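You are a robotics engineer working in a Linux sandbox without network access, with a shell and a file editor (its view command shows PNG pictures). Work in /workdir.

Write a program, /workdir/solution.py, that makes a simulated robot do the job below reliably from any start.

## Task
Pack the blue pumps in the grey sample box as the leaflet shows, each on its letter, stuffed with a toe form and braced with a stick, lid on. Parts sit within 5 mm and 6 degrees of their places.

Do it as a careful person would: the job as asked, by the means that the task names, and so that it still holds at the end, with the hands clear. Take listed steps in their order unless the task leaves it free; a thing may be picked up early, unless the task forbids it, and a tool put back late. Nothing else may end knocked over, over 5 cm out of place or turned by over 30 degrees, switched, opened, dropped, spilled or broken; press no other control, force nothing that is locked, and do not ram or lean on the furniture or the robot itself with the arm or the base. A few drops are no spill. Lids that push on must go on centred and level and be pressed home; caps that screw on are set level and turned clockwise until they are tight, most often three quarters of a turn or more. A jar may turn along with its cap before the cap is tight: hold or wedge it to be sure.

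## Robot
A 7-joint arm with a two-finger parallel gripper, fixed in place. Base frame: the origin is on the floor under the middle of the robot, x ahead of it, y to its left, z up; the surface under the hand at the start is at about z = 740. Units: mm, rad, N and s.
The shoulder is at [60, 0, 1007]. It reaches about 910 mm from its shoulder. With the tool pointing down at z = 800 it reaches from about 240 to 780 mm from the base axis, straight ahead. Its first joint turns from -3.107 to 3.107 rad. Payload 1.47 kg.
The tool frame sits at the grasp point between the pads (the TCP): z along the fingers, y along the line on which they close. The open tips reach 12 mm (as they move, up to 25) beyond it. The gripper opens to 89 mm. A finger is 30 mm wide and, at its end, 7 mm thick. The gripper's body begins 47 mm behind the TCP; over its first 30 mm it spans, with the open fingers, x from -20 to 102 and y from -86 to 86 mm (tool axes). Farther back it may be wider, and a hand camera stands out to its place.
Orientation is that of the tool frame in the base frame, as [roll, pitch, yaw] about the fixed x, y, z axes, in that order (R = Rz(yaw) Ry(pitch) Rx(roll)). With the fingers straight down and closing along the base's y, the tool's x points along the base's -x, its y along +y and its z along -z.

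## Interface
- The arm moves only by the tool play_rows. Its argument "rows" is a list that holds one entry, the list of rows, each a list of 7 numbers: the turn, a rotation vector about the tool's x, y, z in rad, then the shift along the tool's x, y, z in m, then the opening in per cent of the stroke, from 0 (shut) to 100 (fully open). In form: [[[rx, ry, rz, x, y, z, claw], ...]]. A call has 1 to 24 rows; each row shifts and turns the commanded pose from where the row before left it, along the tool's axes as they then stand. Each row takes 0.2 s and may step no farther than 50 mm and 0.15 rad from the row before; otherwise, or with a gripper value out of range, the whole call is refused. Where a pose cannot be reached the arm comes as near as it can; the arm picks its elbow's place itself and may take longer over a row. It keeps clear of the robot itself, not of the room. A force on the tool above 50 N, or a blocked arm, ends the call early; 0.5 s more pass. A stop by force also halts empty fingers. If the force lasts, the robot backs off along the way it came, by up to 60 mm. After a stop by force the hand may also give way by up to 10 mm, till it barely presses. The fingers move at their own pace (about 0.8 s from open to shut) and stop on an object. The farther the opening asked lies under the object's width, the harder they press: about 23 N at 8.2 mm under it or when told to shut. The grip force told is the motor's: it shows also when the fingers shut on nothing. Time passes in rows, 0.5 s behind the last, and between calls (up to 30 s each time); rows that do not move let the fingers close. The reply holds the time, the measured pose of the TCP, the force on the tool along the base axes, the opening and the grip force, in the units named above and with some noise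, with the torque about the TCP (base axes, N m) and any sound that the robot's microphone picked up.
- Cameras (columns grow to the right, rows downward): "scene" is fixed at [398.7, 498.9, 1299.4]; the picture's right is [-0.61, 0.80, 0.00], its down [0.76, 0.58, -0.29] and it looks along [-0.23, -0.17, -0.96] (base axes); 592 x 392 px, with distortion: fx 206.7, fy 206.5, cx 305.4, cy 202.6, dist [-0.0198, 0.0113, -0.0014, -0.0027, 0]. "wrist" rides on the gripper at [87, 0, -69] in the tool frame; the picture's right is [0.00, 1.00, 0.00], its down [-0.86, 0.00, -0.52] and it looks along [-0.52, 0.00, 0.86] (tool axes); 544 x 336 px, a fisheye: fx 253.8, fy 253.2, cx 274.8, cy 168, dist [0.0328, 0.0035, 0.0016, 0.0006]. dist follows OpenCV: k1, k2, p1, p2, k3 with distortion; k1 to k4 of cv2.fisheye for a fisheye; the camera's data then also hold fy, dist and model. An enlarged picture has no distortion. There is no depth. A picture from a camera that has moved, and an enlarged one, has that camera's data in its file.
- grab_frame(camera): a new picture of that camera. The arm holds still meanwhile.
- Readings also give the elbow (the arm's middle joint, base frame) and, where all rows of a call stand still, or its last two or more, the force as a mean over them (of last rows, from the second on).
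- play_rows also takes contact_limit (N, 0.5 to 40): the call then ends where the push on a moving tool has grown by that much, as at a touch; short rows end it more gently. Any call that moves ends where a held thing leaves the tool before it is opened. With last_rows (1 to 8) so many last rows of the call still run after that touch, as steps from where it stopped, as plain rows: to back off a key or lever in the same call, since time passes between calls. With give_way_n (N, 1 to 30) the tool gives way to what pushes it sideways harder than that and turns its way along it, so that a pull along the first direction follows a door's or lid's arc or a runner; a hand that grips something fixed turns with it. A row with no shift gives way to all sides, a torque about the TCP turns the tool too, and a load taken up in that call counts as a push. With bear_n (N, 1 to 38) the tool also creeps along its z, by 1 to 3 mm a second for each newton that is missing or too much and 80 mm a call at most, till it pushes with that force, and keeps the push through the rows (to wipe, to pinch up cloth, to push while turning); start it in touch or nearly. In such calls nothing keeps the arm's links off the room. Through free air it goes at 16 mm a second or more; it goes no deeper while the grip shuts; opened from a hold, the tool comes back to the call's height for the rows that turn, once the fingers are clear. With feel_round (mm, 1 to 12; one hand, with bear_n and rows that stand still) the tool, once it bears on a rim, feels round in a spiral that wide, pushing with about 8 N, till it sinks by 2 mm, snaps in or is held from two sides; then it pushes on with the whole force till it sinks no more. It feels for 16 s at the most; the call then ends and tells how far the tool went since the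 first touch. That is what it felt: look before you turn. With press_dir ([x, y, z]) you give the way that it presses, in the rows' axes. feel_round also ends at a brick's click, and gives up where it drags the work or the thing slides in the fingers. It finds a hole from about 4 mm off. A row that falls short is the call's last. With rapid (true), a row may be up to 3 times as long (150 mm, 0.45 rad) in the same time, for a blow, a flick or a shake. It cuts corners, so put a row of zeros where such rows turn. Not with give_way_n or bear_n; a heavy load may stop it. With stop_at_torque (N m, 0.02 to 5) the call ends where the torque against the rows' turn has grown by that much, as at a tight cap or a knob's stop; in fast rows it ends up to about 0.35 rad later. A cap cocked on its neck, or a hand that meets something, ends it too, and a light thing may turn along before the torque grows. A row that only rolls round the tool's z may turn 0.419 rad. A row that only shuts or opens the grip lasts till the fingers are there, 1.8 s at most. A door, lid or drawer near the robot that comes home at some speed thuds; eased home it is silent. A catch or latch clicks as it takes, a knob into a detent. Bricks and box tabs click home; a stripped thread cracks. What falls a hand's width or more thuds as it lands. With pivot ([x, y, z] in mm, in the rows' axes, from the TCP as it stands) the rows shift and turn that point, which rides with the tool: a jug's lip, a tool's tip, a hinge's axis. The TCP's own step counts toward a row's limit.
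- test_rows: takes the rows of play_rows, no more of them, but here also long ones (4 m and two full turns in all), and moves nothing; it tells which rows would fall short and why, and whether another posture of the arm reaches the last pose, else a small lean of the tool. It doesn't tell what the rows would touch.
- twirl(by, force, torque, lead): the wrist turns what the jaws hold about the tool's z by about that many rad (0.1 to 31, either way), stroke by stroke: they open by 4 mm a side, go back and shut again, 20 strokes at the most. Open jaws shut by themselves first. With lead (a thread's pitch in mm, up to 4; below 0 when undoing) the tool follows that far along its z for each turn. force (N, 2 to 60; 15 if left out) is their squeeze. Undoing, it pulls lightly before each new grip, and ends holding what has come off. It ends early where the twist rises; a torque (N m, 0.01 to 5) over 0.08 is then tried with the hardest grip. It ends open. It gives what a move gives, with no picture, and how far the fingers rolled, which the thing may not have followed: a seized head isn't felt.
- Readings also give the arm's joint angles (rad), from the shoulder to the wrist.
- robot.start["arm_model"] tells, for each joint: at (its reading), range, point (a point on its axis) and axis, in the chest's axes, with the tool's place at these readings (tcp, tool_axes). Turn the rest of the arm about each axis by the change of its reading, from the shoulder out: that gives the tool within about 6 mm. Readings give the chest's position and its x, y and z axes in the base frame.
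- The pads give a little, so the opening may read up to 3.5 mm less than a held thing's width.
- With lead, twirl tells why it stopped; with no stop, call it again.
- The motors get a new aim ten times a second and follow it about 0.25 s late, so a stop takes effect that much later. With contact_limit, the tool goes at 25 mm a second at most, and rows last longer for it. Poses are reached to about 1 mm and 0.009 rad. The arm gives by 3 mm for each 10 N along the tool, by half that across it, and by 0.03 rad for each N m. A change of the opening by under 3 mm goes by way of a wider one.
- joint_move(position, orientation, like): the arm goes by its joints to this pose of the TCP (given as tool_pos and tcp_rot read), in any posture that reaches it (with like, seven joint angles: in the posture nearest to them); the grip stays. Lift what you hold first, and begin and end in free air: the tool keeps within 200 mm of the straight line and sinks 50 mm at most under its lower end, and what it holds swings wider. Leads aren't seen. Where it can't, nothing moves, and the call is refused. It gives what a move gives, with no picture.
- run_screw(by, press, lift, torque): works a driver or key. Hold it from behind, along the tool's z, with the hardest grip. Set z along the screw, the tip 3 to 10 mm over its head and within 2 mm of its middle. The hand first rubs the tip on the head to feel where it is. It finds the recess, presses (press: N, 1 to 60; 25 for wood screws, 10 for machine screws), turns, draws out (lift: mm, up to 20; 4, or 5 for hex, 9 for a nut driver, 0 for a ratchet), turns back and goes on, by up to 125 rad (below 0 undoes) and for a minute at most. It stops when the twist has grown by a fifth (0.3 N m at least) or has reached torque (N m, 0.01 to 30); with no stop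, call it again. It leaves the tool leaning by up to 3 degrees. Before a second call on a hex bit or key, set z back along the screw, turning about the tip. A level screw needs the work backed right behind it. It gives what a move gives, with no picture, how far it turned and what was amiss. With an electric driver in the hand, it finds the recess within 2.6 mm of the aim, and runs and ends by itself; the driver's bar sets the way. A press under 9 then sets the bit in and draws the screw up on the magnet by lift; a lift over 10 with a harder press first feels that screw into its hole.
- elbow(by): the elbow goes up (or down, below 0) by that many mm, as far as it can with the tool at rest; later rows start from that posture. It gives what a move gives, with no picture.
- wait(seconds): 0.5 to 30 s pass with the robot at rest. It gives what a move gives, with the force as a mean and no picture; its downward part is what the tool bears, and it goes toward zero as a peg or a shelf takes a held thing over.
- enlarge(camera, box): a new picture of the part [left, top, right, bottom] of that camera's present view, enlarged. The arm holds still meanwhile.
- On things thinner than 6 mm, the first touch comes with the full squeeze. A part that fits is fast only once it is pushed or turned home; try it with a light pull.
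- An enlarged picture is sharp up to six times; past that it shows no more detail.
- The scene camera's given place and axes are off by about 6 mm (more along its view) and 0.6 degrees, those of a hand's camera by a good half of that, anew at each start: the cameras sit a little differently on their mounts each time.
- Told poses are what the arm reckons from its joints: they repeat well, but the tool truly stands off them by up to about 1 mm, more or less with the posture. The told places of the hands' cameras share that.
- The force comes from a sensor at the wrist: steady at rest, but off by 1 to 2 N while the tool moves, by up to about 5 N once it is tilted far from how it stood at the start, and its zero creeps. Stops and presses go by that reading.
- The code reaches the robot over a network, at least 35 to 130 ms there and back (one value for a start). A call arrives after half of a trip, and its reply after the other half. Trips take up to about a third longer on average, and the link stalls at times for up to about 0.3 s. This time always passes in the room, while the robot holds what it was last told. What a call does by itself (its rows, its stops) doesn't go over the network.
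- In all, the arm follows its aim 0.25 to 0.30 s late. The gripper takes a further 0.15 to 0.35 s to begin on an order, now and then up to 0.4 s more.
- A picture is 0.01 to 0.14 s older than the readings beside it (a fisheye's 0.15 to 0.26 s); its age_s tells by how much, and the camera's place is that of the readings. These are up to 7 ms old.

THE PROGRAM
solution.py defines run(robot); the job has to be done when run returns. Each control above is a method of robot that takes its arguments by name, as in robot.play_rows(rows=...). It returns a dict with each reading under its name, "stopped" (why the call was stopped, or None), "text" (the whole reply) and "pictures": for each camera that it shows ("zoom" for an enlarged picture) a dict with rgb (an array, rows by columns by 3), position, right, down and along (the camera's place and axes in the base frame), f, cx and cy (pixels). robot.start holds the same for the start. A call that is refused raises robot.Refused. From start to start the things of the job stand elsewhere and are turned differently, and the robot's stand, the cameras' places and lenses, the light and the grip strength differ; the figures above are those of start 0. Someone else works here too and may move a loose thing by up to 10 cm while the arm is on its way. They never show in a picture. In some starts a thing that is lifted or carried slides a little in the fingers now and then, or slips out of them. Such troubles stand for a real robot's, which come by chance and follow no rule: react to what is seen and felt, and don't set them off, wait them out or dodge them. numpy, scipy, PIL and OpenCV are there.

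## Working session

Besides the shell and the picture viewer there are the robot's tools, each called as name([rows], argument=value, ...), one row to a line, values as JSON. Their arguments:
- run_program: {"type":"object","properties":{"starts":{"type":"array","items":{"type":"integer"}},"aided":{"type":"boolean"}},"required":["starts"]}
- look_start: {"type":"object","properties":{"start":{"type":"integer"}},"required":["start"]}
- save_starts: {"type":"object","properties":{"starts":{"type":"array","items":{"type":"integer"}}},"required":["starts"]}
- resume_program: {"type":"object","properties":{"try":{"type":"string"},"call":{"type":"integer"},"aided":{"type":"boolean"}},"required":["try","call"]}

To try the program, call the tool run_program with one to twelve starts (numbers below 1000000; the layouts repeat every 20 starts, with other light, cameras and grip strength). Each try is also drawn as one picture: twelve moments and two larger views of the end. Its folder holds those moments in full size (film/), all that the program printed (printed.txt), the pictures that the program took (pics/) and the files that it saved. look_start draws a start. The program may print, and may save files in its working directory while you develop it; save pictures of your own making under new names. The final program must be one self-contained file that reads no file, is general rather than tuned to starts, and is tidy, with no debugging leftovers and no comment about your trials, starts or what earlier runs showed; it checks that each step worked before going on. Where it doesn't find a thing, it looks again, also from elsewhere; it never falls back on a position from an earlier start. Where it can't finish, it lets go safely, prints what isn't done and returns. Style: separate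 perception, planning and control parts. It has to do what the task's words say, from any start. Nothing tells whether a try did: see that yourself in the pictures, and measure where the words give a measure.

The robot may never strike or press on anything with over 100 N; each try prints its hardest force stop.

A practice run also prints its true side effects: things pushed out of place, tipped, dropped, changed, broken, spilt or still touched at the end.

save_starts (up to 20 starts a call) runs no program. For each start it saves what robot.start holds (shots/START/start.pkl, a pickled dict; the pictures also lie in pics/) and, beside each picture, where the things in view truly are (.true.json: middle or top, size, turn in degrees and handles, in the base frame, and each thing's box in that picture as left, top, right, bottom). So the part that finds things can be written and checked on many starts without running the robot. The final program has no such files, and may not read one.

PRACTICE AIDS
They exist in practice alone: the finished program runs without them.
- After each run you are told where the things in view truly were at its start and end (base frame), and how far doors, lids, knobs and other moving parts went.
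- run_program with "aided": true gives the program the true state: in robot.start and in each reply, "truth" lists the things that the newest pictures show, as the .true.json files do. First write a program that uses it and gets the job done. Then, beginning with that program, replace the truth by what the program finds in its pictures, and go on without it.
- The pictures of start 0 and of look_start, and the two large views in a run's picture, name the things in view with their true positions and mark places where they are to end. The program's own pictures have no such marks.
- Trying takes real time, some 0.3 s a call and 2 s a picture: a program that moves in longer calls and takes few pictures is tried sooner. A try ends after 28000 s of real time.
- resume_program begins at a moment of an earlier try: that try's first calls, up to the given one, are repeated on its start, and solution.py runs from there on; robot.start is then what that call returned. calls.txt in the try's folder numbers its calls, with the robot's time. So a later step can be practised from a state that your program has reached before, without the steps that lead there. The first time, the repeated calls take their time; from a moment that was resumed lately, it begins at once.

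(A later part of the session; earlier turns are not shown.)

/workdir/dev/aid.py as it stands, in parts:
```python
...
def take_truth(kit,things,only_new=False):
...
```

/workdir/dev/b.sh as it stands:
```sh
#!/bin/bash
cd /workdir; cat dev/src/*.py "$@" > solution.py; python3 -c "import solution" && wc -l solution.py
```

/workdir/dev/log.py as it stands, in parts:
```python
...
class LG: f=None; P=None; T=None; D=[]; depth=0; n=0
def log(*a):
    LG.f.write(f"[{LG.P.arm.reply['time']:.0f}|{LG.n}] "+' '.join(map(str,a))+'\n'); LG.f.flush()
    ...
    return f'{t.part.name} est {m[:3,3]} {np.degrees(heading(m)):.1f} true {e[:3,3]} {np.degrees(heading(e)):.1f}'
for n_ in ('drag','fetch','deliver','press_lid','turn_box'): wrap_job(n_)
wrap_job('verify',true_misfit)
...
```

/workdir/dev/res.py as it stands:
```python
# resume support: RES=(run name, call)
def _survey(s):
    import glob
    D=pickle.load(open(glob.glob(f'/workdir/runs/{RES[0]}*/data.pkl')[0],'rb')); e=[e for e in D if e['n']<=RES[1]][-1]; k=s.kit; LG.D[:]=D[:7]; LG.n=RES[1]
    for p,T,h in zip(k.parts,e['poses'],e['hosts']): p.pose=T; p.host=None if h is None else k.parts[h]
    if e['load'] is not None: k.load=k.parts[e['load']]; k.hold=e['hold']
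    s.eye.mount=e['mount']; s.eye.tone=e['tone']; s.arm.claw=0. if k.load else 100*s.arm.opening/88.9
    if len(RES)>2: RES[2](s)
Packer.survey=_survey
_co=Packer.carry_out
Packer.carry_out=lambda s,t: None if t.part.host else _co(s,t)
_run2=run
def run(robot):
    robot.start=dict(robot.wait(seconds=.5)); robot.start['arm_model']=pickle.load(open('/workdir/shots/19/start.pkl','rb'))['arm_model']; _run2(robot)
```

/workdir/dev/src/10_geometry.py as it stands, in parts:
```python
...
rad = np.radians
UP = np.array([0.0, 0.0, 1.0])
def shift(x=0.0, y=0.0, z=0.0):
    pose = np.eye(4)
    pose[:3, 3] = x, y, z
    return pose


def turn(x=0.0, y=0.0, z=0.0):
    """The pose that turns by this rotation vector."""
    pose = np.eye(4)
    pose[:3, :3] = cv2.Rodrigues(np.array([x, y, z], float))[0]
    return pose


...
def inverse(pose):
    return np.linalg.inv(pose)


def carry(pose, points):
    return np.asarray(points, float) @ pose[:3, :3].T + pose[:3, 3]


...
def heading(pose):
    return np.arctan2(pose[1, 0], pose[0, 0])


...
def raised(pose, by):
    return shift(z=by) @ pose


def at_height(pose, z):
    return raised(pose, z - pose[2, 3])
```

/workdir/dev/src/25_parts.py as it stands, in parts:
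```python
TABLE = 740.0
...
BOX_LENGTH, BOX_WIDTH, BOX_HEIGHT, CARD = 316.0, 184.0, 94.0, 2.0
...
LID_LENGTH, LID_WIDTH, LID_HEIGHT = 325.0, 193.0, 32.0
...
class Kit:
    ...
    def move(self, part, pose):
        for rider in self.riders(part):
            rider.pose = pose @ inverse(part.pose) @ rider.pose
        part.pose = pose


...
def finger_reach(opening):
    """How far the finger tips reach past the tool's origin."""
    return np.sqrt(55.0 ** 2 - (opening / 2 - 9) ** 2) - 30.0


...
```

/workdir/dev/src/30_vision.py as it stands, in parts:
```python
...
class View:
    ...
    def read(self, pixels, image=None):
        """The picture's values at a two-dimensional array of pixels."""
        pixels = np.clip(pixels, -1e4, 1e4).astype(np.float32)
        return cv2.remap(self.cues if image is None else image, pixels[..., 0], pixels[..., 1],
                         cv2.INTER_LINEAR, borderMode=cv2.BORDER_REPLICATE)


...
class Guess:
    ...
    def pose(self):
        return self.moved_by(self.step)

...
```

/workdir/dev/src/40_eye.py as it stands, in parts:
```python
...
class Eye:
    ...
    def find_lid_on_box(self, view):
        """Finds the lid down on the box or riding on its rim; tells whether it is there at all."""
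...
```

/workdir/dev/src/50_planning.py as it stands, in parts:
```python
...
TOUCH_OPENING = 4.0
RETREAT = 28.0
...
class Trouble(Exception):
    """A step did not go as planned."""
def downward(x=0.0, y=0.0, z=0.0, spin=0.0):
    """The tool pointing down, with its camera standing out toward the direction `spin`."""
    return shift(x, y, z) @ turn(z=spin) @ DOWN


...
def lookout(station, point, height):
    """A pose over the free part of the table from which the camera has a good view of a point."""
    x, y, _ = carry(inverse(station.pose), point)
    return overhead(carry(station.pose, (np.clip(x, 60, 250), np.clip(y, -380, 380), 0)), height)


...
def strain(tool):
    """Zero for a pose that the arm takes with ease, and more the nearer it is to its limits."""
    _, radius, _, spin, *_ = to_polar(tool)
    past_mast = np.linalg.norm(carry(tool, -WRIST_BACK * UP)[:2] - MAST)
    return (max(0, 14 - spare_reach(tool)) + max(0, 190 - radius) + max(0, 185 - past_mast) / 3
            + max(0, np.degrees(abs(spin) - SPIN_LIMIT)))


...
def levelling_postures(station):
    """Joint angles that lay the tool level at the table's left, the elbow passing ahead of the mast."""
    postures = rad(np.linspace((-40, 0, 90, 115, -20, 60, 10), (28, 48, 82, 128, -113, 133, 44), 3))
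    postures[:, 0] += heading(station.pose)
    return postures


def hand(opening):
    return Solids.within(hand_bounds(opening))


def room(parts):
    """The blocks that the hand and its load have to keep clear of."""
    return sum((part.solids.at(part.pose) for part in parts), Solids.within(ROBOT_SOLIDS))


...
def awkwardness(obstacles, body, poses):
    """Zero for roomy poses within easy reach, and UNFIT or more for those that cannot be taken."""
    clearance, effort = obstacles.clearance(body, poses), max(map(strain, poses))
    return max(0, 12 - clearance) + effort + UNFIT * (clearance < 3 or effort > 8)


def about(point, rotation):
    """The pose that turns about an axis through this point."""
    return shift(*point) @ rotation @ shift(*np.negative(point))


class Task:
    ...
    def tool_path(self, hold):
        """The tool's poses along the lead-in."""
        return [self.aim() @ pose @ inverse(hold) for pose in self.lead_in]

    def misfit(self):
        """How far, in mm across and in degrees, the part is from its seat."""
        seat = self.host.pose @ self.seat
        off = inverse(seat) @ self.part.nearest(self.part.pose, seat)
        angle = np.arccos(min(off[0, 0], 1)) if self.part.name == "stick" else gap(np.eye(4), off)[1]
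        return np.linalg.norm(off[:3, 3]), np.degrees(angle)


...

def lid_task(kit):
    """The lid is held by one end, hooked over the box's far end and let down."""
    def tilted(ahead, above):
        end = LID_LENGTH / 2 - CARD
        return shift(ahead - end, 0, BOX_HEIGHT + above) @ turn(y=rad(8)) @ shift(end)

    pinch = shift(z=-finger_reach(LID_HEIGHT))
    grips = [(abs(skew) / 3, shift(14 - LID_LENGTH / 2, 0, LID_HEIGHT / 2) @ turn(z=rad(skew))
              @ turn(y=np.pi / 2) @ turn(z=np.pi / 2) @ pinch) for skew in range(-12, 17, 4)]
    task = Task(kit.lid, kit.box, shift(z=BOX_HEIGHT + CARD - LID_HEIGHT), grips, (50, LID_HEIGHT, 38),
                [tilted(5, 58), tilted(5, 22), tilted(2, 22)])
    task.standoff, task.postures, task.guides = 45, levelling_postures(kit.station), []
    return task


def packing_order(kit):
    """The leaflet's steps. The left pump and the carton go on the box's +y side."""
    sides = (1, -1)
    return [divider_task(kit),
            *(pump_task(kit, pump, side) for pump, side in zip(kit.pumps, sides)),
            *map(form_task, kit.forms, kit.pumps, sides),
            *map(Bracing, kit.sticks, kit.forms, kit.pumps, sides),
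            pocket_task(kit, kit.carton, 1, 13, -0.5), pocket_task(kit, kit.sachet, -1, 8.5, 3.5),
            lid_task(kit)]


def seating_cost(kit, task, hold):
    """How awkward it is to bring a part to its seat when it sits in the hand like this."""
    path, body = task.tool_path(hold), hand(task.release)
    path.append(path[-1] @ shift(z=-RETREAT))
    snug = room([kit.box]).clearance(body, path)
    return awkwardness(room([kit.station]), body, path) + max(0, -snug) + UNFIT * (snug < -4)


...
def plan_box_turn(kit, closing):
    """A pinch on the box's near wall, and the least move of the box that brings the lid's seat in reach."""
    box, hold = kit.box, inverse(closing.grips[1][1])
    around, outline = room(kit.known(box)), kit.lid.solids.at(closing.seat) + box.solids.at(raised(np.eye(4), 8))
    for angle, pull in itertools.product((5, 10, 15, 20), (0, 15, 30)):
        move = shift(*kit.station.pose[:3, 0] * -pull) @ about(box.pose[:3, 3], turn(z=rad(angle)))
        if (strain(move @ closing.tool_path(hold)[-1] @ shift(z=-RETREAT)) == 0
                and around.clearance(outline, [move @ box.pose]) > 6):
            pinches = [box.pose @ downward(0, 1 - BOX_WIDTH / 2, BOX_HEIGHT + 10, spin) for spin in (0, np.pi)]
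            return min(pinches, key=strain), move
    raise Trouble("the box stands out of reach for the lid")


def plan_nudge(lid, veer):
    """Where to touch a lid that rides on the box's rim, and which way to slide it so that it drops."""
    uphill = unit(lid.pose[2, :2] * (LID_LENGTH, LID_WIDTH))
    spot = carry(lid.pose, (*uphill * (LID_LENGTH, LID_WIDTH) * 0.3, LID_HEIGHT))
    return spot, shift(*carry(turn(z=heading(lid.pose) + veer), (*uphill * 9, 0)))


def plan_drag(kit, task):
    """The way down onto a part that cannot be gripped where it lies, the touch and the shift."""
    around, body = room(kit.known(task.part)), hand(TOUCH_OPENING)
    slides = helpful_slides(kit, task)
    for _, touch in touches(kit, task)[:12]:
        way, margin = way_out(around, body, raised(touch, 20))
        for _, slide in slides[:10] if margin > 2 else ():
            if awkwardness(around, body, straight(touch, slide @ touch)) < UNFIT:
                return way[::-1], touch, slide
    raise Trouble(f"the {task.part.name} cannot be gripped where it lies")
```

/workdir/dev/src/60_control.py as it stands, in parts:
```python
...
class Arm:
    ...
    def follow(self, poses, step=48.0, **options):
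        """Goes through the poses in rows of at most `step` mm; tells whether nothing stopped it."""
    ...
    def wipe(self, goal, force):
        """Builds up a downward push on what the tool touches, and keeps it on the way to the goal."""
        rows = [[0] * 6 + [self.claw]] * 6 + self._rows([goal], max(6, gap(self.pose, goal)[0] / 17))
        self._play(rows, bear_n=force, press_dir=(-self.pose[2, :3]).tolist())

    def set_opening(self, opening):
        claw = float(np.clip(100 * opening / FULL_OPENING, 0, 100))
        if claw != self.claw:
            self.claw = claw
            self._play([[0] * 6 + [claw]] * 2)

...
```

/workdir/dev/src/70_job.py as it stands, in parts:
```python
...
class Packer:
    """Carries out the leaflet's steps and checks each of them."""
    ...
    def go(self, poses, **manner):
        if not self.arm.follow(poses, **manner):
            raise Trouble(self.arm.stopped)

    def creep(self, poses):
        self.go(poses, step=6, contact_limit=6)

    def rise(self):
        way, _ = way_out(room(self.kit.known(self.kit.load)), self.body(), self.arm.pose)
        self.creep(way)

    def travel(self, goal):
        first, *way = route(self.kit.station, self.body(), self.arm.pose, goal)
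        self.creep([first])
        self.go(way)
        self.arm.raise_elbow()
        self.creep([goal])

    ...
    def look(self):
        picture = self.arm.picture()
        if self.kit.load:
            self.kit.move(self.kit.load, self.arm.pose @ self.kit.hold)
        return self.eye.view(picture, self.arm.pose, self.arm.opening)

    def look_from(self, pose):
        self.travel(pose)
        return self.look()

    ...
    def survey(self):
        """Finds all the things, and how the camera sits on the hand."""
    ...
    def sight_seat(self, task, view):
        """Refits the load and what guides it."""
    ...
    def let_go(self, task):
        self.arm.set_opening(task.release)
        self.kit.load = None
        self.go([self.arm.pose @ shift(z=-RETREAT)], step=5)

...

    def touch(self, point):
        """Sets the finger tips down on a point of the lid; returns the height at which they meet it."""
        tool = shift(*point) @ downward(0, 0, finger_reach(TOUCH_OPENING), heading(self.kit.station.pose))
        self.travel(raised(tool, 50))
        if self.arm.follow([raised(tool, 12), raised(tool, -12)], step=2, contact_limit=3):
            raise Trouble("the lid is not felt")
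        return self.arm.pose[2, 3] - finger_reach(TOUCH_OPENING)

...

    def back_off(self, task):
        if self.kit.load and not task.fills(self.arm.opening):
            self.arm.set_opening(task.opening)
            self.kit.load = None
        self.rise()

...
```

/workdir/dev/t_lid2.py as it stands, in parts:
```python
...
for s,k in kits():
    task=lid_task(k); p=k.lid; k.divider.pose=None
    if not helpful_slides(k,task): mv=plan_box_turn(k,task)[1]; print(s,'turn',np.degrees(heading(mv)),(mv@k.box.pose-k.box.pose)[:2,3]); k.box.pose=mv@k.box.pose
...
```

```bash
cd /workdir
python3 - <<'E'
p='dev/src/50_planning.py'; s=open(p).read()
i=s.index('def lid_task'); j=s.index('def packing_order')
s=s[:i]+'''class Closing(Task):
    """The lid is held by one end and hooked over the box's far end, one corner after the other."""

    def __init__(self, kit):
        def tilted(ahead, above, roll=0, swerve=0):
            end = LID_LENGTH / 2 - CARD
            return (shift(ahead - end, 0, BOX_HEIGHT + above) @ turn(z=swerve / LID_LENGTH)
                    @ turn(y=rad(9)) @ turn(x=rad(roll)) @ shift(end))

        pinch = shift(z=-finger_reach(LID_HEIGHT))
        grips = [(abs(skew) / 3, shift(14 - LID_LENGTH / 2, 0, LID_HEIGHT / 2) @ turn(z=rad(skew))
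                  @ turn(y=np.pi / 2) @ turn(z=np.pi / 2) @ pinch) for skew in range(-12, 17, 4)]
        lead_in = [tilted(7, 68, 5, -4), tilted(7, 46.5, 5, -4), tilted(7, 46.5, 5, 3), tilted(7, 38, 0, 2),
                   tilted(6, 27), tilted(1.5, 27)]
        seat = shift(z=BOX_HEIGHT + CARD - LID_HEIGHT)
        super().__init__(kit.lid, kit.box, seat, grips, (50, LID_HEIGHT, 50), lead_in)
        self.standoff, self.postures, self.guides = 45, levelling_postures(kit.station), []

    def lead_out(self, tool):
        """The lower finger slopes down before it is drawn out, or the lid's wall catches on its tip."""
        wall = carry(self.host.pose, (-LID_LENGTH / 2, 0, BOX_HEIGHT + 18))
        sloped = about(wall, turn(*self.host.pose[:3, 1] * rad(20))) @ tool
        return [sloped, sloped @ shift(z=-RETREAT)]


'''+s[j:]
s=s.replace("lid_task(kit)]","Closing(kit)]")
s=s.replace('''    def misfit(self):''','''    def lead_out(self, tool):
        """The tool's poses after it has let go."""
        return [tool @ shift(z=-RETREAT)]

    def misfit(self):''')
s=s.replace("    path.append(path[-1] @ shift(z=-RETREAT))\n","    path += task.lead_out(path[-1])\n")
s=s.replace("strain(move @ closing.tool_path(hold)[-1] @ shift(z=-RETREAT)) == 0","strain(move @ closing.tool_path(hold)[-1]) == 0")
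i=s.index('def plan_nudge'); j=s.index('def plan_drag')
s=s[:i]+'''def plan_nudge(kit, across, stroke):
    """Where the fingers begin and end a push on the edge of a lid that rides on the box's rim.

    The push goes toward the edge that rides, or, with `across` at 1 or -1, along that edge.
    """
    lid, half = kit.lid.pose, np.array([LID_LENGTH, LID_WIDTH]) / 2
    need = 2 * half * lid[2, :2] + carry(inverse(lid), kit.box.pose[:3, 3] + BOX_HEIGHT * UP)[:2]
    uphill = np.sign(need) * (np.abs(need) == np.abs(need).max())
    way = across * np.array([-uphill[1], uphill[0]]) if across else uphill
    spot = carry(lid, (*half * (0.6 * abs(across) * uphill - way), LID_HEIGHT - 12))
    push = shift(*spot) @ turn(z=heading(lid) + np.arctan2(way[1], way[0]))
    options = [[push @ downward(x - 15.5, 0, finger_reach(TOUCH_OPENING), spin) for x in (-9, stroke)]
               for spin in (0, np.pi)]
    return min(options, key=lambda poses: awkwardness(room([kit.station]), hand(TOUCH_OPENING), poses))


'''+s[j:]
open(p,'w').write(s)

p='dev/src/70_job.py'; s=open(p).read()
s=s.replace("self.go([self.arm.pose @ shift(z=-RETREAT)], step=5)","self.go(task.lead_out(self.arm.pose), step=5)")
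i=s.index('    def touch(self'); j=s.index('    def back_off')
s=s[:i]+'''    def press_home(self):
        """Presses on the lid's middle if it is down on the box; tells whether it is."""
        arm, reach = self.arm, finger_reach(TOUCH_OPENING)
        tool = shift(*carry(self.kit.lid.pose, LID_HEIGHT * UP)) @ downward(0, 0, reach, heading(self.kit.station.pose))
        home = at_height(tool, TABLE + BOX_HEIGHT + CARD + reach)
        self.travel(raised(home, 60))
        felt = not arm.follow([raised(home, 35), raised(home, -5)], step=2, contact_limit=3)
        down = felt and arm.pose[2, 3] < home[2, 3] + 3
        if down:
            arm.follow([raised(arm.pose, -8)], step=1, contact_limit=15)
        self.go([raised(home, 100)], step=15)
        return down

    def nudge_lid(self, across, stroke):
        start, end = plan_nudge(self.kit, across, stroke)
        self.travel(raised(start, 60))
        self.creep([start])
        self.arm.follow([end], step=2, contact_limit=8)
        self.go([start, raised(start, 60)], step=8)

    def press_lid(self, task):
        """Nudges the lid off the box's rim if it rides there, and presses it home."""
        kit = self.kit
        self.arm.set_opening(TOUCH_OPENING)
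        for nudge in (0, 7), (0, 7), (1, 5), (-1, 10), (0, 10), (1, 12):
            if not self.eye.find_lid_on_box(self.look_from(lookout(kit.station, kit.box.pose[:3, 3], 400))):
                raise Trouble("the lid is not on the box")
            if kit.lid.pose[2, 3] < TABLE + task.seat[2, 3] + 7 and self.press_home():
                return
            self.nudge_lid(*nudge)
        raise Trouble("the lid does not go down")

'''+s[j:]
open(p,'w').write(s)
E
sed -i 's/lid_task(k)/Closing(k)/' dev/t_lid2.py
cat > /tmp/X.py <<'E'
RES=('020_start20',356)
def pack(s):
    s.survey(); k=s.kit; arm=s.arm; task=packing_order(k)[-1]
    def rep(tag):
        r=arm.robot.grab_frame(camera='scene'); take_truth(LG.T,r['truth']); B=LG.T.box.pose; L=[t for t in r['truth'] if t['name']=='sample box lid'][0]
        Z=inverse(k.box.pose); tip=carry(Z@arm.pose,(0,0,finger_reach(arm.opening)))
        log(tag,'box',(Z@B)[:2,3],'lid',carry(Z,L['centre']),L.get('tilt'),'tip',tip,'w',arm.opening,'F',arm.force@k.box.pose[:3,:3])
    s.creep([task.tool_path(k.hold)[0]]); s.sight_seat(task,s.look())
    rep('start'); path=task.tool_path(k.hold)
    for T in path[1:]:
        arm.follow([T],step=2,contact_limit=3); rep('down')
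    arm.set_opening(task.release); rep('open'); a,b=task.lead_out(arm.pose)
    s.go([a],step=5); rep('slope')
    for i in range(7):
        s.go([arm.pose@shift(z=-4)],step=5); rep('back')
    k.load=None; k.move(k.lid,k.box.pose@task.seat); k.lid.host=k.box
    s.rise(); rep('risen'); s.press_lid(task); rep('end')
Packer.pack=pack
E
dev/b.sh dev/log.py dev/res.py /tmp/X.py
```

```text
1993 solution.py
```

resume_program(try="020_start20", call=357, aided=true)

```text
start 20: the program ran to its end; ended at 809 s after 53 calls; force stops 0; side effects: none; picture: runs/022_start20/film.png
truly, at the start (base frame, mm): sample box middle [365.0, 390.0, 787.0], turned -45.0 degrees; sample box lid middle [126.0, 577.0, 756.0], turned 44.0 degrees; box divider middle [252.0, 272.0, 775.0], turned -44.0 degrees; left blue pump middle [553.0, 119.0, 781.0], turned -136.0 degrees; pulp toe form middle [548.0, 238.0, 755.0], turned -130.0 degrees; shoe stick middle [721.0, 229.0, 759.0], turned -96.0 degrees; right blue pump middle [487.0, 27.0, 781.0], turned -131.0 degrees; pulp toe form middle [630.0, 157.0, 755.0], turned -135.0 degrees; shoe stick middle [726.0, 271.0, 759.0], turned -96.0 degrees; drying sachet middle [700.0, 94.0, 748.0], turned -37.0 degrees; heel tip carton middle [300.0, 748.0, 752.0], turned -111.0 degrees; leaflet middle [510.0, 510.0, 963.0], turned -45.0 degrees
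truly, at the end (base frame, mm): sample box middle [362.0, 392.0, 787.0], turned -46.0 degrees; sample box lid middle [361.0, 392.0, 820.0], turned -46.0 degrees; leaflet middle [510.0, 510.0, 963.0], turned -45.0 degrees; stick rest middle [724.0, 250.0, 750.0], turned -6.0 degrees
truly, parts that move: pink shoebox right inner wall turns from 90 (shut) to 0 (open) degrees: 0 at the start, 0 to 0 on the way, 0 at the end; pink shoebox right wall top turns from 90 (shut) to 0 (open) degrees: 0 at the start, 0 to 0 on the way, 0 at the end; pink shoebox right outer wall turns from 90 (shut) to 0 (open) degrees: -0 at the start, -0 to -0 on the way, -0 at the end
```

```bash
cd /workdir; cut -c1-200 runs/022_start20/log.txt | head -90
```

```text
[744|358]   #7 refit lid OK m0.67 n121 c0.65 (1.8,0.4,0.2,-0.2|t10/10) dh [-0.5  0.   4. ] [-0.  -0.2  0.5]
[744|358]   #7 still box OK m0.54 n145 c0.33 (0.7,1.4,0.0,-0.3|t0/0) fit(2.0,0.3,0.0,-1.0|t0/0)
[744|358] start box [-0.7 -1.4] lid [  7.8  -2.7 152. ] 10 tip [-138.5   -1.7  175.9] w 31.9 F [-0.5 -0.6 -0.8]
[747|359] down box [-0.7 -1.4] lid [  4.2  -2.1 131. ] 10 tip [-142.8   -1.2  155.1] w 31.7 F [ 0.1 -0.6 -0.9]
[748|360] down box [-0.7 -1.4] lid [  3.5  -1.4 131. ] 10 tip [-143.5   -3.   155.6] w 31.7 F [-0.3 -1.2 -0.8]
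[750|361]   short 1.0 0.015 q [ 88  63   9  58 -63 122  46]
[750|361] down box [-0.7 -1.4] lid [  2.8   0.8 120. ] 10 tip [-142.6    1.1  146.5] w 31.7 F [-0.1 -0.3 -0.7]
[753|362] down box [-2.1 -1.4] lid [  1.4  -2.1 110. ] 10 tip [-145.2   -0.   135.2] w 31.7 F [1.1 0.1 0. ]
[754|363] down box [-4.3 -2.1] lid [ -1.4  -3.5 110. ] 10 tip [-147.6   -0.4  135.3] w 31.7 F [ 1.3 -0.7  0.1]
[756|364] open box [-4.3 -2.1] lid [ -2.1  -2.8 104. ] 9 tip [-149.6   -0.5  135.3] w 49.9 F [ 0.1 -0.6 -0.6]
[758|365] slope box [-4.3 -2.1] lid [  2.8  -3.5 103. ] 8 tip [-142.8   -1.1  129.4] w 49.9 F [-0.6 -0.7 -0.1]
[759|366] back box [-4.3 -2.1] lid [  2.8  -3.5 103. ] 8 tip [-146.2   -0.9  131.7] w 49.9 F [-0.1 -0.6 -0.3]
[760|367] back box [-4.3 -2.1] lid [ 2.1 -2.8 95. ] 5 tip [-149.8   -0.9  133.8] w 49.9 F [-0.1 -0.6 -0.1]
[762|368] back box [-4.3 -2.1] lid [ 2.1 -2.8 95. ] 5 tip [-152.7   -1.7  135.8] w 49.9 F [-0.4 -0.4  0. ]
[763|369] back box [-4.3 -2.1] lid [ 2.1 -2.8 95. ] 5 tip [-156.9   -1.6  137.7] w 49.9 F [-0.1 -0.6 -0.1]
[764|370] back box [-4.3 -2.1] lid [ 2.1 -2.8 95. ] 5 tip [-160.2   -2.4  139.8] w 49.9 F [-0.2 -0.6  0.1]
[765|371] back box [-4.3 -2.1] lid [ 2.1 -2.8 95. ] 5 tip [-163.6   -2.3  141.2] w 49.9 F [-0.3 -0.3  0.2]
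[766|372] back box [-4.3 -2.1] lid [ 2.1 -2.8 95. ] 5 tip [-166.7   -2.1  143.5] w 49.9 F [ 0.2 -0.6  0.5]
[767|373] risen box [-4.3 -2.1] lid [ 2.1 -2.8 95. ] 5 tip [-167.5   -2.1  147.5] w 49.9 F [ 0.  -0.6  0. ]
[767|373] PRESS_LID lid
[772|375]   short 1.7 0.005 q [ 54 -25  -2 142  -2  32   2]
[773|377]   #8 find_ lid OK m0.83 n212 c0.94 (-1.6,0.0,-2.1,0.0|t5/5) 
[793|385]   #9 find_ lid OK m0.91 n205 c0.91 (0.2,0.9,-1.2,-0.2|t0/0) 
[804|389]   STOP row 16: the force on the tool changed by as muc F [-0.3  0.   1.4] w 1.7
[807|390]   short 6.8 0.002 q [ 54  13  -1 120   0  47   7]
[809|391]   short 6.0 0.004 q [ 53   6  -1 112   0  62   8]
[809|391] end box [-4.3 -2.1] lid [-5.  -2.8 80. ] 0 tip [ -4.8  -2.4 190.1] w 3.1 F [-0.4 -0.3  0.1]
[809|391] END cpu 2
```

```bash
cd /workdir; python3 - <<'E'
p='dev/src/70_job.py'; s=open(p).read()
s=s.replace("            arm.follow([raised(arm.pose, -8)], step=1, contact_limit=15)\n","            arm.wipe(arm.pose, 12)\n")
open(p,'w').write(s)
p='dev/log.py'; s=open(p).read()
s=s.replace("'press_lid','turn_box')","'press_lid','turn_box','nudge_lid')")
open(p,'w').write(s)
E
cat > dev/s.sh <<'E'
#!/bin/bash
# summary of a batch: dev/s.sh 023
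for d in /workdir/runs/$1_*; do echo "== $(basename $d)"; grep -E "PRINT|FAIL|CRASH|END|Error|NUDGE|TURN_BOX|leaves|left the|slip" $d/log.txt | sed -E 's/Once more: //; s/PRINT //' | cut -c1-${2:-110} | head -${3:-14}; done
E
chmod +x dev/s.sh; dev/b.sh dev/log.py
```

```text
1961 solution.py
```

run_program(starts=[41,42,43,44,45,46,47,48], aided=true)

```text
start 41: the program ran to its end; ended at 302 s after 143 calls; force stops 0; side effects: bp form1 is still touched; picture: runs/023_start41/film.png
truly, at the start (base frame, mm): sample box middle [522.0, -7.0, 787.0], turned -90.0 degrees; sample box lid middle [501.0, 333.0, 756.0], turned 3.0 degrees; box divider middle [360.0, 45.0, 775.0], turned -93.0 degrees; left blue pump middle [468.0, -314.0, 781.0], turned -180.0 degrees; pulp toe form middle [559.0, -215.0, 755.0], turned -179.0 degrees; shoe stick middle [635.0, -359.0, 759.0], turned -166.0 degrees; right blue pump middle [364.0, -326.0, 781.0], turned 177.0 degrees; pulp toe form middle [556.0, -334.0, 755.0], turned -180.0 degrees; shoe stick middle [675.0, -349.0, 759.0], turned -166.0 degrees; drying sachet middle [547.0, -405.0, 748.0], turned -89.0 degrees; heel tip carton middle [736.0, 248.0, 752.0], turned -162.0 degrees; flannel middle [456.0, -593.0, 757.0], its own corners [[350.0, -578.0, 742.0], [440.0, -631.0, 742.0], [558.0, -621.0, 741.0], [480.0, -529.0, 741.0]], 23% lying open
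truly, at the end (base frame, mm): sample box middle [522.0, -7.0, 787.0], turned -90.0 degrees; sample box lid middle [501.0, 333.0, 756.0], turned 3.0 degrees; box divider middle [523.0, 17.0, 777.0], turned 90.0 degrees; left blue pump middle [565.0, 15.0, 783.0], turned -179.0 degrees; shoe stick middle [635.0, -359.0, 759.0], turned -166.0 degrees; right blue pump middle [472.0, 15.0, 783.0], turned 0.0 degrees; pulp toe form middle [567.0, 6.0, 872.0], turned 178.0 degrees; shoe stick middle [675.0, -349.0, 759.0], turned -166.0 degrees; drying sachet middle [547.0, -405.0, 748.0], turned -89.0 degrees; heel tip carton middle [736.0, 248.0, 752.0], turned -162.0 degrees; leaflet middle [722.0, 0.0, 963.0], turned -90.0 degrees; stick rest middle [654.0, -354.0, 750.0], turned -76.0 degrees

start 42: the program ran to its end; ended at 325 s after 159 calls; force stops 0; side effects: bp form0 is still touched; picture: runs/023_start42/film.png
truly, at the start (base frame, mm): sample box middle [520.0, 17.0, 787.0], turned -84.0 degrees; sample box lid middle [496.0, 322.0, 756.0], turned -7.0 degrees; box divider middle [355.0, 35.0, 775.0], turned -93.0 degrees; left blue pump middle [470.0, -320.0, 781.0], turned 178.0 degrees; pulp toe form middle [584.0, -228.0, 755.0], turned 168.0 degrees; shoe stick middle [674.0, -299.0, 759.0], turned 165.0 degrees; right blue pump middle [362.0, -311.0, 781.0], turned 179.0 degrees; pulp toe form middle [577.0, -315.0, 755.0], turned 167.0 degrees; shoe stick middle [714.0, -310.0, 759.0], turned 165.0 degrees; drying sachet middle [564.0, -409.0, 748.0], turned -76.0 degrees; heel tip carton middle [735.0, 247.0, 752.0], turned 149.0 degrees; size label middle [352.0, 650.0, 815.0], turned -90.0 degrees; leaflet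 middle [722.0, 0.0, 963.0], turned -90.0 degrees; label feeder middle [389.0, 650.0, 777.0], turned -90.0 degrees
truly, at the end (base frame, mm): sample box middle [521.0, 17.0, 787.0], turned -84.0 degrees; sample box lid middle [496.0, 322.0, 756.0], turned -7.0 degrees; box divider middle [518.0, 41.0, 777.0], turned 96.0 degrees; left blue pump middle [561.0, 44.0, 783.0], turned -174.0 degrees; pulp toe form middle [564.0, 33.0, 870.0], turned -176.0 degrees; shoe stick middle [674.0, -299.0, 759.0], turned 165.0 degrees; right blue pump middle [468.0, 33.0, 783.0], turned 6.0 degrees; pulp toe form middle [577.0, -315.0, 755.0], turned 167.0 degrees; shoe stick middle [714.0, -310.0, 759.0], turned 165.0 degrees; drying sachet middle [564.0, -409.0, 748.0], turned -76.0 degrees; heel tip carton middle [735.0, 247.0, 752.0], turned 149.0 degrees; leaflet middle [722.0, 0.0, 963.0], turned -90.0 degrees; stick rest middle [693.0, -305.0, 750.0], turned -105.0 degrees

start 43: the program ran to its end; ended at 308 s after 152 calls; force stops 0; side effects: bp form0 is still touched; picture: runs/023_start43/film.png
truly, at the start (base frame, mm): sample box middle [524.0, 9.0, 787.0], turned -86.0 degrees; sample box lid middle [510.0, 289.0, 756.0], turned 1.0 degrees; box divider middle [355.0, 30.0, 775.0], turned -88.0 degrees; left blue pump middle [470.0, -307.0, 781.0], turned 179.0 degrees; pulp toe form middle [571.0, -218.0, 755.0], turned 167.0 degrees; shoe stick middle [662.0, -293.0, 759.0], turned 169.0 degrees; right blue pump middle [368.0, -325.0, 781.0], turned -179.0 degrees; pulp toe form middle [558.0, -347.0, 755.0], turned 169.0 degrees; shoe stick middle [703.0, -300.0, 759.0], turned 169.0 degrees; drying sachet middle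 [557.0, -421.0, 748.0], turned -83.0 degrees; heel tip carton middle [741.0, 251.0, 752.0], turned -163.0 degrees; leaflet middle [722.0, 0.0, 963.0], turned -90.0 degrees
truly, at the end (base frame, mm): sample box middle [525.0, 9.0, 787.0], turned -86.0 degrees; sample box lid middle [510.0, 289.0, 756.0], turned 1.0 degrees; box divider middle [524.0, 32.0, 777.0], turned 94.0 degrees; left blue pump middle [566.0, 37.0, 783.0], turned -175.0 degrees; pulp toe form middle [567.0, 26.0, 871.0], turned -177.0 degrees; shoe stick middle [662.0, -293.0, 759.0], turned 169.0 degrees; right blue pump middle [472.0, 28.0, 783.0], turned 4.0 degrees; pulp toe form middle [558.0, -347.0, 755.0], turned 169.0 degrees; shoe stick middle [703.0, -300.0, 759.0], turned 169.0 degrees; drying sachet middle [557.0, -421.0, 748.0], turned -83.0 degrees; heel tip carton middle [741.0, 251.0, 752.0], turned -163.0 degrees; leaflet middle [722.0, 0.0, 963.0], turned -90.0 degrees; stick rest middle [682.0, -296.0, 750.0], turned -101.0 degrees

start 44: the program ran to its end; ended at 597 s after 315 calls; force stops 0; side effects: none; picture: runs/023_start44/film.png
truly, at the start (base frame, mm): sample box middle [336.0, 393.0, 787.0], turned -52.0 degrees; sample box lid middle [112.0, 579.0, 756.0], turned 45.0 degrees; box divider middle [239.0, 251.0, 775.0], turned -45.0 degrees; left blue pump middle [558.0, 108.0, 781.0], turned -135.0 degrees; pulp toe form middle [569.0, 226.0, 755.0], turned -140.0 degrees; shoe stick middle [661.0, 238.0, 759.0], turned -129.0 degrees; right blue pump middle [474.0, 46.0, 781.0], turned -142.0 degrees; pulp toe form middle [655.0, 142.0, 755.0], turned -139.0 degrees; shoe stick middle [687.0, 271.0, 759.0], turned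 -129.0 degrees; drying sachet middle [715.0, 108.0, 748.0], turned -54.0 degrees; heel tip carton middle [291.0, 752.0, 752.0], turned -145.0 degrees; leaflet middle [510.0, 511.0, 963.0], turned -45.0 degrees
truly, at the end (base frame, mm): sample box middle [336.0, 393.0, 787.0], turned -52.0 degrees; sample box lid middle [112.0, 579.0, 756.0], turned 45.0 degrees; box divider middle [323.0, 411.0, 777.0], turned 128.0 degrees; left blue pump middle [356.0, 439.0, 783.0], turned -141.0 degrees; pulp toe form middle [388.0, 399.0, 763.0], turned -141.0 degrees; shoe stick middle [335.0, 466.0, 780.0], turned -142.0 degrees; right blue pump middle [282.0, 379.0, 783.0], turned 38.0 degrees; pulp toe form middle [250.0, 419.0, 763.0], turned 38.0 degrees; shoe stick middle [304.0, 351.0, 781.0], turned 39.0 degrees; drying sachet middle [715.0, 108.0, 748.0], turned -54.0 degrees; heel tip carton middle [291.0, 752.0, 752.0], turned -145.0 degrees; leaflet middle [510.0, 511.0, 963.0], turned -45.0 degrees; stick rest middle [674.0, 254.0, 750.0], turned -39.0 degrees

start 45: the program ran to its end; ended at 150 s after 70 calls; force stops 0; side effects: bp divider is still touched; picture: runs/023_start45/film.png
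truly, at the start (base frame, mm): sample box middle [336.0, 394.0, 787.0], turned -50.0 degrees; sample box lid middle [124.0, 598.0, 756.0], turned 42.0 degrees; box divider middle [262.0, 244.0, 775.0], turned -46.0 degrees; left blue pump middle [553.0, 109.0, 781.0], turned -135.0 degrees; pulp toe form middle [540.0, 254.0, 755.0], turned -145.0 degrees; shoe stick middle [669.0, 262.0, 759.0], turned -147.0 degrees; right blue pump middle [490.0, 46.0, 781.0], turned -135.0 degrees; pulp toe form middle [611.0, 194.0, 755.0], turned -114.0 degrees; shoe stick middle [705.0, 285.0, 759.0], turned -147.0 degrees; drying sachet middle [720.0, 126.0, 748.0], turned -39.0 degrees; heel tip carton middle [291.0, 744.0, 752.0], turned -118.0 degrees; leaflet middle [510.0, 510.0, 963.0], turned -45.0 degrees; stick rest middle [687.0, 273.0, 750.0], turned -57.0 degrees
truly, at the end (base frame, mm): sample box middle [333.0, 397.0, 787.0], turned -50.0 degrees; sample box lid middle [124.0, 598.0, 756.0], turned 42.0 degrees; box divider middle [314.0, 421.0, 926.0], turned 131.0 degrees; left blue pump middle [553.0, 109.0, 781.0], turned -135.0 degrees; pulp toe form middle [540.0, 254.0, 755.0], turned -145.0 degrees; shoe stick middle [669.0, 262.0, 759.0], turned -147.0 degrees; right blue pump middle [490.0, 46.0, 781.0], turned -135.0 degrees; pulp toe form middle [611.0, 194.0, 755.0], turned -114.0 degrees; shoe stick middle [705.0, 285.0, 759.0], turned -147.0 degrees; drying sachet middle [720.0, 126.0, 748.0], turned -39.0 degrees; leaflet middle [510.0, 510.0, 963.0], turned -45.0 degrees; stick rest middle [687.0, 273.0, 750.0], turned -57.0 degrees

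start 46: the program ran to its end; ended at 405 s after 199 calls; force stops 0; side effects: bp form0 is still touched; picture: runs/023_start46/film.png
truly, at the start (base frame, mm): sample box middle [520.0, 37.0, 787.0], turned -82.0 degrees; sample box lid middle [501.0, 325.0, 756.0], turned -2.0 degrees; box divider middle [360.0, 0.0, 775.0], turned -90.0 degrees; left blue pump middle [473.0, -296.0, 781.0], turned 179.0 degrees; pulp toe form middle [576.0, -248.0, 755.0], turned 173.0 degrees; shoe stick middle [676.0, -305.0, 759.0], turned 163.0 degrees; right blue pump middle [367.0, -306.0, 781.0], turned -176.0 degrees; pulp toe form middle [576.0, -365.0, 755.0], turned 175.0 degrees; shoe stick middle [717.0, -317.0, 759.0], turned 163.0 degrees; drying sachet middle [566.0, -434.0, 748.0], turned -94.0 degrees; heel tip carton middle [716.0, 249.0, 752.0], turned -165.0 degrees; leaflet middle [722.0, 0.0, 963.0], turned -90.0 degrees
truly, at the end (base frame, mm): sample box middle [520.0, 37.0, 787.0], turned -82.0 degrees; sample box lid middle [501.0, 325.0, 756.0], turned -2.0 degrees; box divider middle [517.0, 61.0, 777.0], turned 98.0 degrees; left blue pump middle [558.0, 65.0, 783.0], turned -172.0 degrees; pulp toe form middle [463.0, 65.0, 869.0], turned 4.0 degrees; shoe stick middle [676.0, -305.0, 759.0], turned 163.0 degrees; right blue pump middle [466.0, 53.0, 783.0], turned 8.0 degrees; pulp toe form middle [565.0, 15.0, 763.0], turned -173.0 degrees; shoe stick middle [717.0, -317.0, 759.0], turned 163.0 degrees; drying sachet middle [566.0, -434.0, 748.0], turned -94.0 degrees; heel tip carton middle [716.0, 249.0, 752.0], turned -165.0 degrees; leaflet middle [722.0, 0.0, 963.0], turned -90.0 degrees

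start 47: the program ran to its end; ended at 159 s after 81 calls; force stops 0; side effects: none; picture: runs/023_start47/film.png
truly, at the start (base frame, mm): sample box middle [360.0, 387.0, 787.0], turned -43.0 degrees; sample box lid middle [144.0, 576.0, 756.0], turned 43.0 degrees; box divider middle [247.0, 271.0, 775.0], turned -35.0 degrees; left blue pump middle [553.0, 109.0, 781.0], turned -135.0 degrees; pulp toe form middle [562.0, 276.0, 755.0], turned -138.0 degrees; shoe stick middle [716.0, 206.0, 759.0], turned -109.0 degrees; right blue pump middle [488.0, 25.0, 781.0], turned -134.0 degrees; pulp toe form middle [603.0, 172.0, 755.0], turned -129.0 degrees; shoe stick middle [730.0, 246.0, 759.0], turned -109.0 degrees; drying sachet middle [694.0, 93.0, 748.0], turned -41.0 degrees; heel tip carton middle [327.0, 733.0, 752.0], turned -112.0 degrees
truly, at the end (base frame, mm): sample box middle [356.0, 392.0, 787.0], turned -43.0 degrees; sample box lid middle [144.0, 576.0, 756.0], turned 43.0 degrees; box divider middle [328.0, 419.0, 824.0], turned 137.0 degrees; left blue pump middle [553.0, 109.0, 781.0], turned -135.0 degrees; pulp toe form middle [562.0, 276.0, 755.0], turned -138.0 degrees; right blue pump middle [488.0, 25.0, 781.0], turned -134.0 degrees; shoe stick middle [730.0, 246.0, 759.0], turned -109.0 degrees; heel tip carton middle [327.0, 733.0, 752.0], turned -112.0 degrees; leaflet middle [510.0, 510.0, 963.0], turned -45.0 degrees; stick rest middle [723.0, 225.0, 750.0], turned -19.0 degrees

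start 48: the program ran to its end; ended at 392 s after 184 calls; force stops 0; side effects: bp form0 is still touched; picture: runs/023_start48/film.png
truly, at the start (base frame, mm): sample box middle [343.0, 404.0, 787.0], turned -40.0 degrees; sample box lid middle [108.0, 581.0, 756.0], turned 44.0 degrees; box divider middle [254.0, 263.0, 775.0], turned -43.0 degrees; left blue pump middle [558.0, 107.0, 781.0], turned -134.0 degrees; pulp toe form middle [545.0, 266.0, 755.0], turned -146.0 degrees; shoe stick middle [675.0, 263.0, 759.0], turned -149.0 degrees; right blue pump middle [490.0, 46.0, 781.0], turned -135.0 degrees; pulp toe form middle [639.0, 159.0, 755.0], turned -136.0 degrees; shoe stick middle [711.0, 285.0, 759.0], turned -149.0 degrees; drying sachet middle [697.0, 124.0, 748.0], turned -39.0 degrees; heel tip carton middle [331.0, 729.0, 752.0], turned -160.0 degrees; leaflet middle [510.0, 510.0, 963.0], turned -45.0 degrees
truly, at the end (base frame, mm): sample box middle [343.0, 404.0, 787.0], turned -40.0 degrees; sample box lid middle [108.0, 581.0, 756.0], turned 44.0 degrees; box divider middle [325.0, 419.0, 777.0], turned 140.0 degrees; left blue pump middle [353.0, 451.0, 783.0], turned -129.0 degrees; pulp toe form middle [284.0, 387.0, 872.0], turned 45.0 degrees; shoe stick middle [675.0, 263.0, 759.0], turned -149.0 degrees; right blue pump middle [294.0, 379.0, 783.0], turned 50.0 degrees; pulp toe form middle [392.0, 420.0, 763.0], turned -129.0 degrees; shoe stick middle [711.0, 285.0, 759.0], turned -149.0 degrees; drying sachet middle [697.0, 124.0, 748.0], turned -39.0 degrees; heel tip carton middle [331.0, 729.0, 752.0], turned -160.0 degrees; leaflet middle [510.0, 510.0, 963.0], turned -45.0 degrees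; stick rest middle [692.0, 274.0, 750.0], turned -59.0 degrees
```

```bash
cd /workdir; dev/s.sh 023
```

```text
== 023_start41
[194|94] the toe form does not go in.
[211|102] the toe form does not go in.
[228|110] the toe form does not go in.
[246|118] the toe form does not go in.
[262|126] the toe form does not go in.
[280|134] the toe form does not go in.
[298|142] the toe form does not go in.
[302|143] Not done: the toe form is not packed.
[302|143] END cpu 33
== 023_start42
[222|111] the toe form does not go in.
[239|119] the toe form does not go in.
[255|127] the toe form does not go in.
[271|135] the toe form does not go in.
[287|142] the toe form does not go in.
[304|150] the toe form does not go in.
[321|158] the toe form does not go in.
[325|159] Not done: the toe form is not packed.
[325|159] END cpu 34
== 023_start43
[195|98] the toe form does not go in.
[214|107] the toe form does not go in.
[232|116] the toe form does not go in.
[250|125] the toe form does not go in.
[268|134] the toe form does not go in.
[285|142] the toe form does not go in.
[303|151] the toe form does not go in.
[308|152] Not done: the toe form is not packed.
[308|152] END cpu 30
== 023_start44
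[194|99] the toe form does not go in.
[210|107] the toe form does not go in.
[227|115] the toe form does not go in.
[244|123] the toe form does not go in.
[260|131] the toe form does not go in.
[277|139] the toe form does not go in.
[335|166] stopped in row 18: the force on the tool changed by as much as was asked; the commanded pose now lie
[348|171] stopped in row 18: the force on the tool changed by as much as was asked; the commanded pose now lie
[362|179] the toe form does not go in.
[378|187] the toe form does not go in.
[393|195] the toe form does not go in.
[408|203] the toe form does not go in.
[524|254] the stick does not go in.
[544|265] TURN_BOX lid
== 023_start45
[78|36] stopped in row 17: the force on the tool changed by as much as was asked; the commanded pose now lies 
[91|42] stopped in row 19: the force on the tool changed by as much as was asked; the commanded pose now lies 
[104|48] stopped in row 18: the force on the tool changed by as much as was asked; the commanded pose now lies
[117|54] stopped in row 17: the force on the tool changed by as much as was asked; the commanded pose now lies
[124|59]   #12 refit divider FAIL m0.29 n208 c0.21 (5.8,-0.7,-32.0,-0.9|t0/26) dh [0. 0. 0.] [-0.  0. -0.]
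[124|59] the divider is not seen in the hand.
[132|63] stopped in row 18: the force on the tool changed by as much as was asked; the commanded pose now lies
[145|69] stopped in row 18: the force on the tool changed by as much as was asked; the commanded pose now lies
[150|70] Not done: the divider is not packed.
[150|70] END cpu 24
== 023_start46
[102|49]   STOP row 7: the held thing left the tool; the comman F [-0.6  3.6 -0.2] w 0.0
[102|49] stopped in row 7: the held thing left the tool; the commanded pose is now the measured one.
[106|53] the left pump is not where it was.
[221|110] the toe form does not go in.
[238|118] the toe form does not go in.
[255|126] the toe form does not go in.
[314|154] stopped in row 18: the force on the tool changed by as much as was asked; the commanded pose now lie
[326|159] stopped in row 18: the force on the tool changed by as much as was asked; the commanded pose now lie
[340|165] stopped in row 18: the force on the tool changed by as much as was asked; the commanded pose now lie
[356|174] the toe form does not go in.
[371|183] the toe form does not go in.
[387|192] the toe form does not go in.
[400|198] stopped in row 18: the force on the tool changed by as much as was asked; the commanded pose now lie
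[405|199] Not done: the toe form is not packed.
== 023_start47
[82|37] stopped in row 18: the force on the tool changed by as much as was asked; the commanded pose now lies 
[96|43] stopped in row 19: the force on the tool changed by as much as was asked; the commanded pose now lies 
[109|49] stopped in row 18: the force on the tool changed by as much as was asked; the commanded pose now lies
[123|55] stopped in row 19: the force on the tool changed by as much as was asked; the commanded pose now lies
[135|61]   STOP row 13: the held thing left the tool; the comma F [-0.7  0.7 -0.7] w 0.0
[135|61] stopped in row 13: the held thing left the tool; the commanded pose is now the measured one.
[147|71] the fingers have not closed on the divider.
[157|80] the fingers have not closed on the divider.
[159|81] Not done: the divider is not packed.
[159|81] END cpu 22
== 023_start48
[209|101] the toe form does not go in.
[227|109] the toe form does not go in.
[244|117] the toe form does not go in.
[304|144] stopped in row 18: the force on the tool changed by as much as was asked; the commanded pose now lie
[316|149] stopped in row 18: the force on the tool changed by as much as was asked; the commanded pose now lie
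[329|154] stopped in row 18: the force on the tool changed by as much as was asked; the commanded pose now lie
[342|159] stopped in row 18: the force on the tool changed by as much as was asked; the commanded pose now lie
[357|167] the toe form does not go in.
[372|175] the toe form does not go in.
[388|183] the toe form does not go in.
[392|184] Not done: the toe form is not packed.
[392|184] END cpu 35
```

```bash
cd /workdir
grep -n "" runs/023_start41/log.txt | sed -n 1,62p | cut -d: -f2- | cut -c1-175
```

```text
[16|9]   short 1.9 0.006 q [-16  -9 -16 123  -5  34   3]
[41|17] SURVEY box(-0.3,0.1,0.0,0.1 lid(-0.5,-0.5,0.0,0.4 divider(-0.0,-0.8,0.0,0.4 left pu(-0.3,0.5,-0.5,0.2 right p(-0.2,-0.2,-0.5,0.3 stick r(-0.4,-0.9,0.0,-0.4 stick(-0.0,
[41|17] FETCH divider
[50|21]   #6 locat divider OK m0.78 n313 c0.83 (0.2,-0.5,0.0,0.4|t0/0) 
[52|23]   #7 still divider OK m0.76 n318 c0.84 (0.2,-0.5,0.0,0.4|t0/0) fit(0.3,-0.4,0.0,0.4|t0/0)
[56|25]   shut 2.3
[62|27] DELIVER divider
[69|30]   #8 locat box OK m0.69 n259 c0.83 (-0.6,0.1,0.0,0.2|t0/0) 
[69|30]   #8 refit divider OK m0.78 n152 c0.56 (-0.2,0.6,-0.6,0.3|t0/0) dh [ 0.4 -0.   0.1] [ 0.3 -0.1  0.1]
[69|30]   #8 track box OK m0.69 n261 c0.84 (-0.8,0.2,0.0,0.2|t0/0) 
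[74|32]   #9 refit divider OK m0.82 n149 c0.58 (-0.2,-0.1,-0.2,-0.1|t0/0) dh [-0.2  0.5 -0.3] [-0.4 -0.1 -0.1]
[74|32]   #9 track box OK m0.79 n189 c0.80 (-0.9,-0.1,0.0,0.2|t0/0) 
[77|33]   STOP row 10: the force on the tool changed by as muc F [0.1 0.6 0.3] w 2.3
[83|37]   #10 track divider OK m0.86 n278 c0.58 (0.3,0.3,-0.1,0.4|t0/0) 
[83|37] VERIFY divider est [ 0.2  0.4 -0.1] 0.3 true [-1.  0.  0.] -0.0
[83|37] FETCH left pump
[88|41]   #11 locat left pump OK m0.73 n204 c0.56 (-0.4,0.3,-0.5,0.2|t0/0) 
[91|43]   #12 still left pump OK m0.75 n208 c0.54 (-0.4,0.3,-0.5,0.2|t0/0) fit(-0.2,0.4,-0.5,0.2|t0/0)
[95|45]   shut 6.0
[101|47] DELIVER left pump
[106|50]   #13 locat box OK m0.70 n130 c0.68 (-0.5,0.2,0.0,0.2|t0/0) 
[106|50]   #13 refit left pump OK m0.66 n147 c0.57 (-0.3,-1.7,-1.3,0.3|t2/3) dh [-1.   3.   1.5] [-2.3 -0.1 -1.1]
[106|50]   #13 track box OK m0.70 n135 c0.69 (-0.4,0.4,0.0,0.3|t0/0) 
[111|52]   #14 refit left pump OK m0.61 n149 c0.53 (-0.8,-0.7,-0.9,-0.5|t0/1) dh [ 0.   0.1 -0.2] [-0.   0.  -0.1]
[111|52]   #14 track box OK m0.67 n78 c0.69 (-0.5,0.1,0.0,0.4|t0/0) 
[114|53]   STOP row 10: the force on the tool changed by as muc F [-0.1  0.  -0.2] w 5.7
[120|57]   #15 track left pump OK m0.62 n212 c0.57 (-0.7,-0.0,-0.6,0.5|t0/0) 
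[120|57] VERIFY left pump est [ 0.1  1.5 -0.1] 0.1 true [0.  1.5 0.5] 0.0
[120|57] FETCH right pump
[125|59]   short 1.6 0.004 q [-43 -11  -1 144   0  46  44]
[126|61]   #16 locat right pump OK m0.72 n222 c0.55 (-0.0,-0.4,-0.5,0.1|t0/0) 
[129|63]   #17 still right pump OK m0.76 n204 c0.50 (-0.0,-0.4,-0.5,0.1|t0/0) fit(-0.0,-0.5,-0.5,-0.0|t0/0)
[133|65]   shut 6.0
[139|67] DELIVER right pump
[146|70]   #18 locat box OK m0.57 n149 c0.81 (-0.2,0.3,0.0,0.2|t0/0) 
[146|70]   #18 refit right pump OK m0.67 n172 c0.50 (-2.7,-2.7,0.5,-0.8|t5/4) dh [-4.2  3.3  6. ] [-3.  -3.5 -1.1]
[146|70]   #18 track box OK m0.59 n144 c0.80 (-0.0,0.5,0.0,0.1|t0/0) 
[152|72]   #19 refit right pump OK m0.47 n173 c0.52 (-0.7,0.3,-0.8,0.1|t1/0) dh [-0.5 -0.5  1.1] [ 0.6 -0.7  0. ]
[152|72]   #19 track box OK m0.58 n77 c0.66 (0.4,0.7,0.0,-0.0|t0/0) 
[160|77]   #20 track right pump OK m0.51 n232 c0.52 (0.4,-0.2,-0.7,0.3|t0/0) 
[160|77] VERIFY right pump est [-0.2  1.1 -0.2] 0.3 true [-1.   0.5  0.5] 0.0
[160|77] FETCH toe form
[166|81]   #21 locat toe form OK m0.64 n139 c0.91 (-1.0,0.3,0.5,0.1|t0/0) 
[169|83]   #22 still toe form OK m0.56 n156 c0.84 (-1.0,0.3,0.5,0.1|t0/0) fit(-1.5,0.2,0.5,0.3|t0/0)
[173|85]   shut 17.9
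[179|87] DELIVER toe form
[183|90]   #23 locat box OK m0.59 n139 c0.47 (0.2,0.2,0.0,0.2|t0/0) 
[183|90]   #23 refit toe form OK m0.56 n94 c0.64 (-0.8,1.5,-0.8,0.8|t4/5) dh [-0.1 -0.7  1.1] [ 1.   0.5 -0.1]
[183|90]   #23 track left pump OK m0.57 n258 c0.56 (-0.5,0.2,-0.6,0.6|t0/0) 
[189|91]   short 2.0 0.006 q [ -8  17  11 126  -8  31 -79]
[189|92]   #24 refit toe form OK m0.62 n95 c0.39 (-0.0,1.6,-0.4,0.3|t6/6) dh [-0.3 -0.   0.4] [-0.1 -0.6 -0.1]
[189|92]   #24 track left pump OK m0.45 n149 c0.41 (-0.8,0.2,-0.6,0.9|t0/0) 
[192|93]   STOP row 13: the force on the tool changed by as muc F [ 0.1  0.3 -0.1] w 17.9
[194|94] PRINT Once more: the toe form does not go in.
[198|95] DELIVER toe form
[200|98]   #25 locat box OK m0.59 n147 c0.42 (0.2,-0.2,0.0,0.3|t0/0) 
[200|98]   #25 refit toe form OK m0.51 n96 c0.59 (-0.3,1.5,-0.6,0.8|t5/6) dh [ 0.1 -0.5 -0.2] [ 0.8  0.7 -0.4]
[200|98]   #25 track left pump OK m0.58 n255 c0.53 (-0.2,0.2,-0.6,0.6|t0/0) 
[206|100]   #26 refit toe form OK m0.66 n93 c0.50 (-0.2,1.9,-1.2,0.2|t6/6) dh [-0.5  0.7  0.5] [-0.9 -0.7  0.1]
[206|100]   #26 track left pump OK m0.45 n155 c0.47 (-0.7,0.4,-0.6,0.7|t0/0) 
[209|101]   STOP row 12: the force on the tool changed by as muc F [-0.2  0.1  0. ] w 17.9
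[211|102] PRINT Once more: the toe form does not go in.
```

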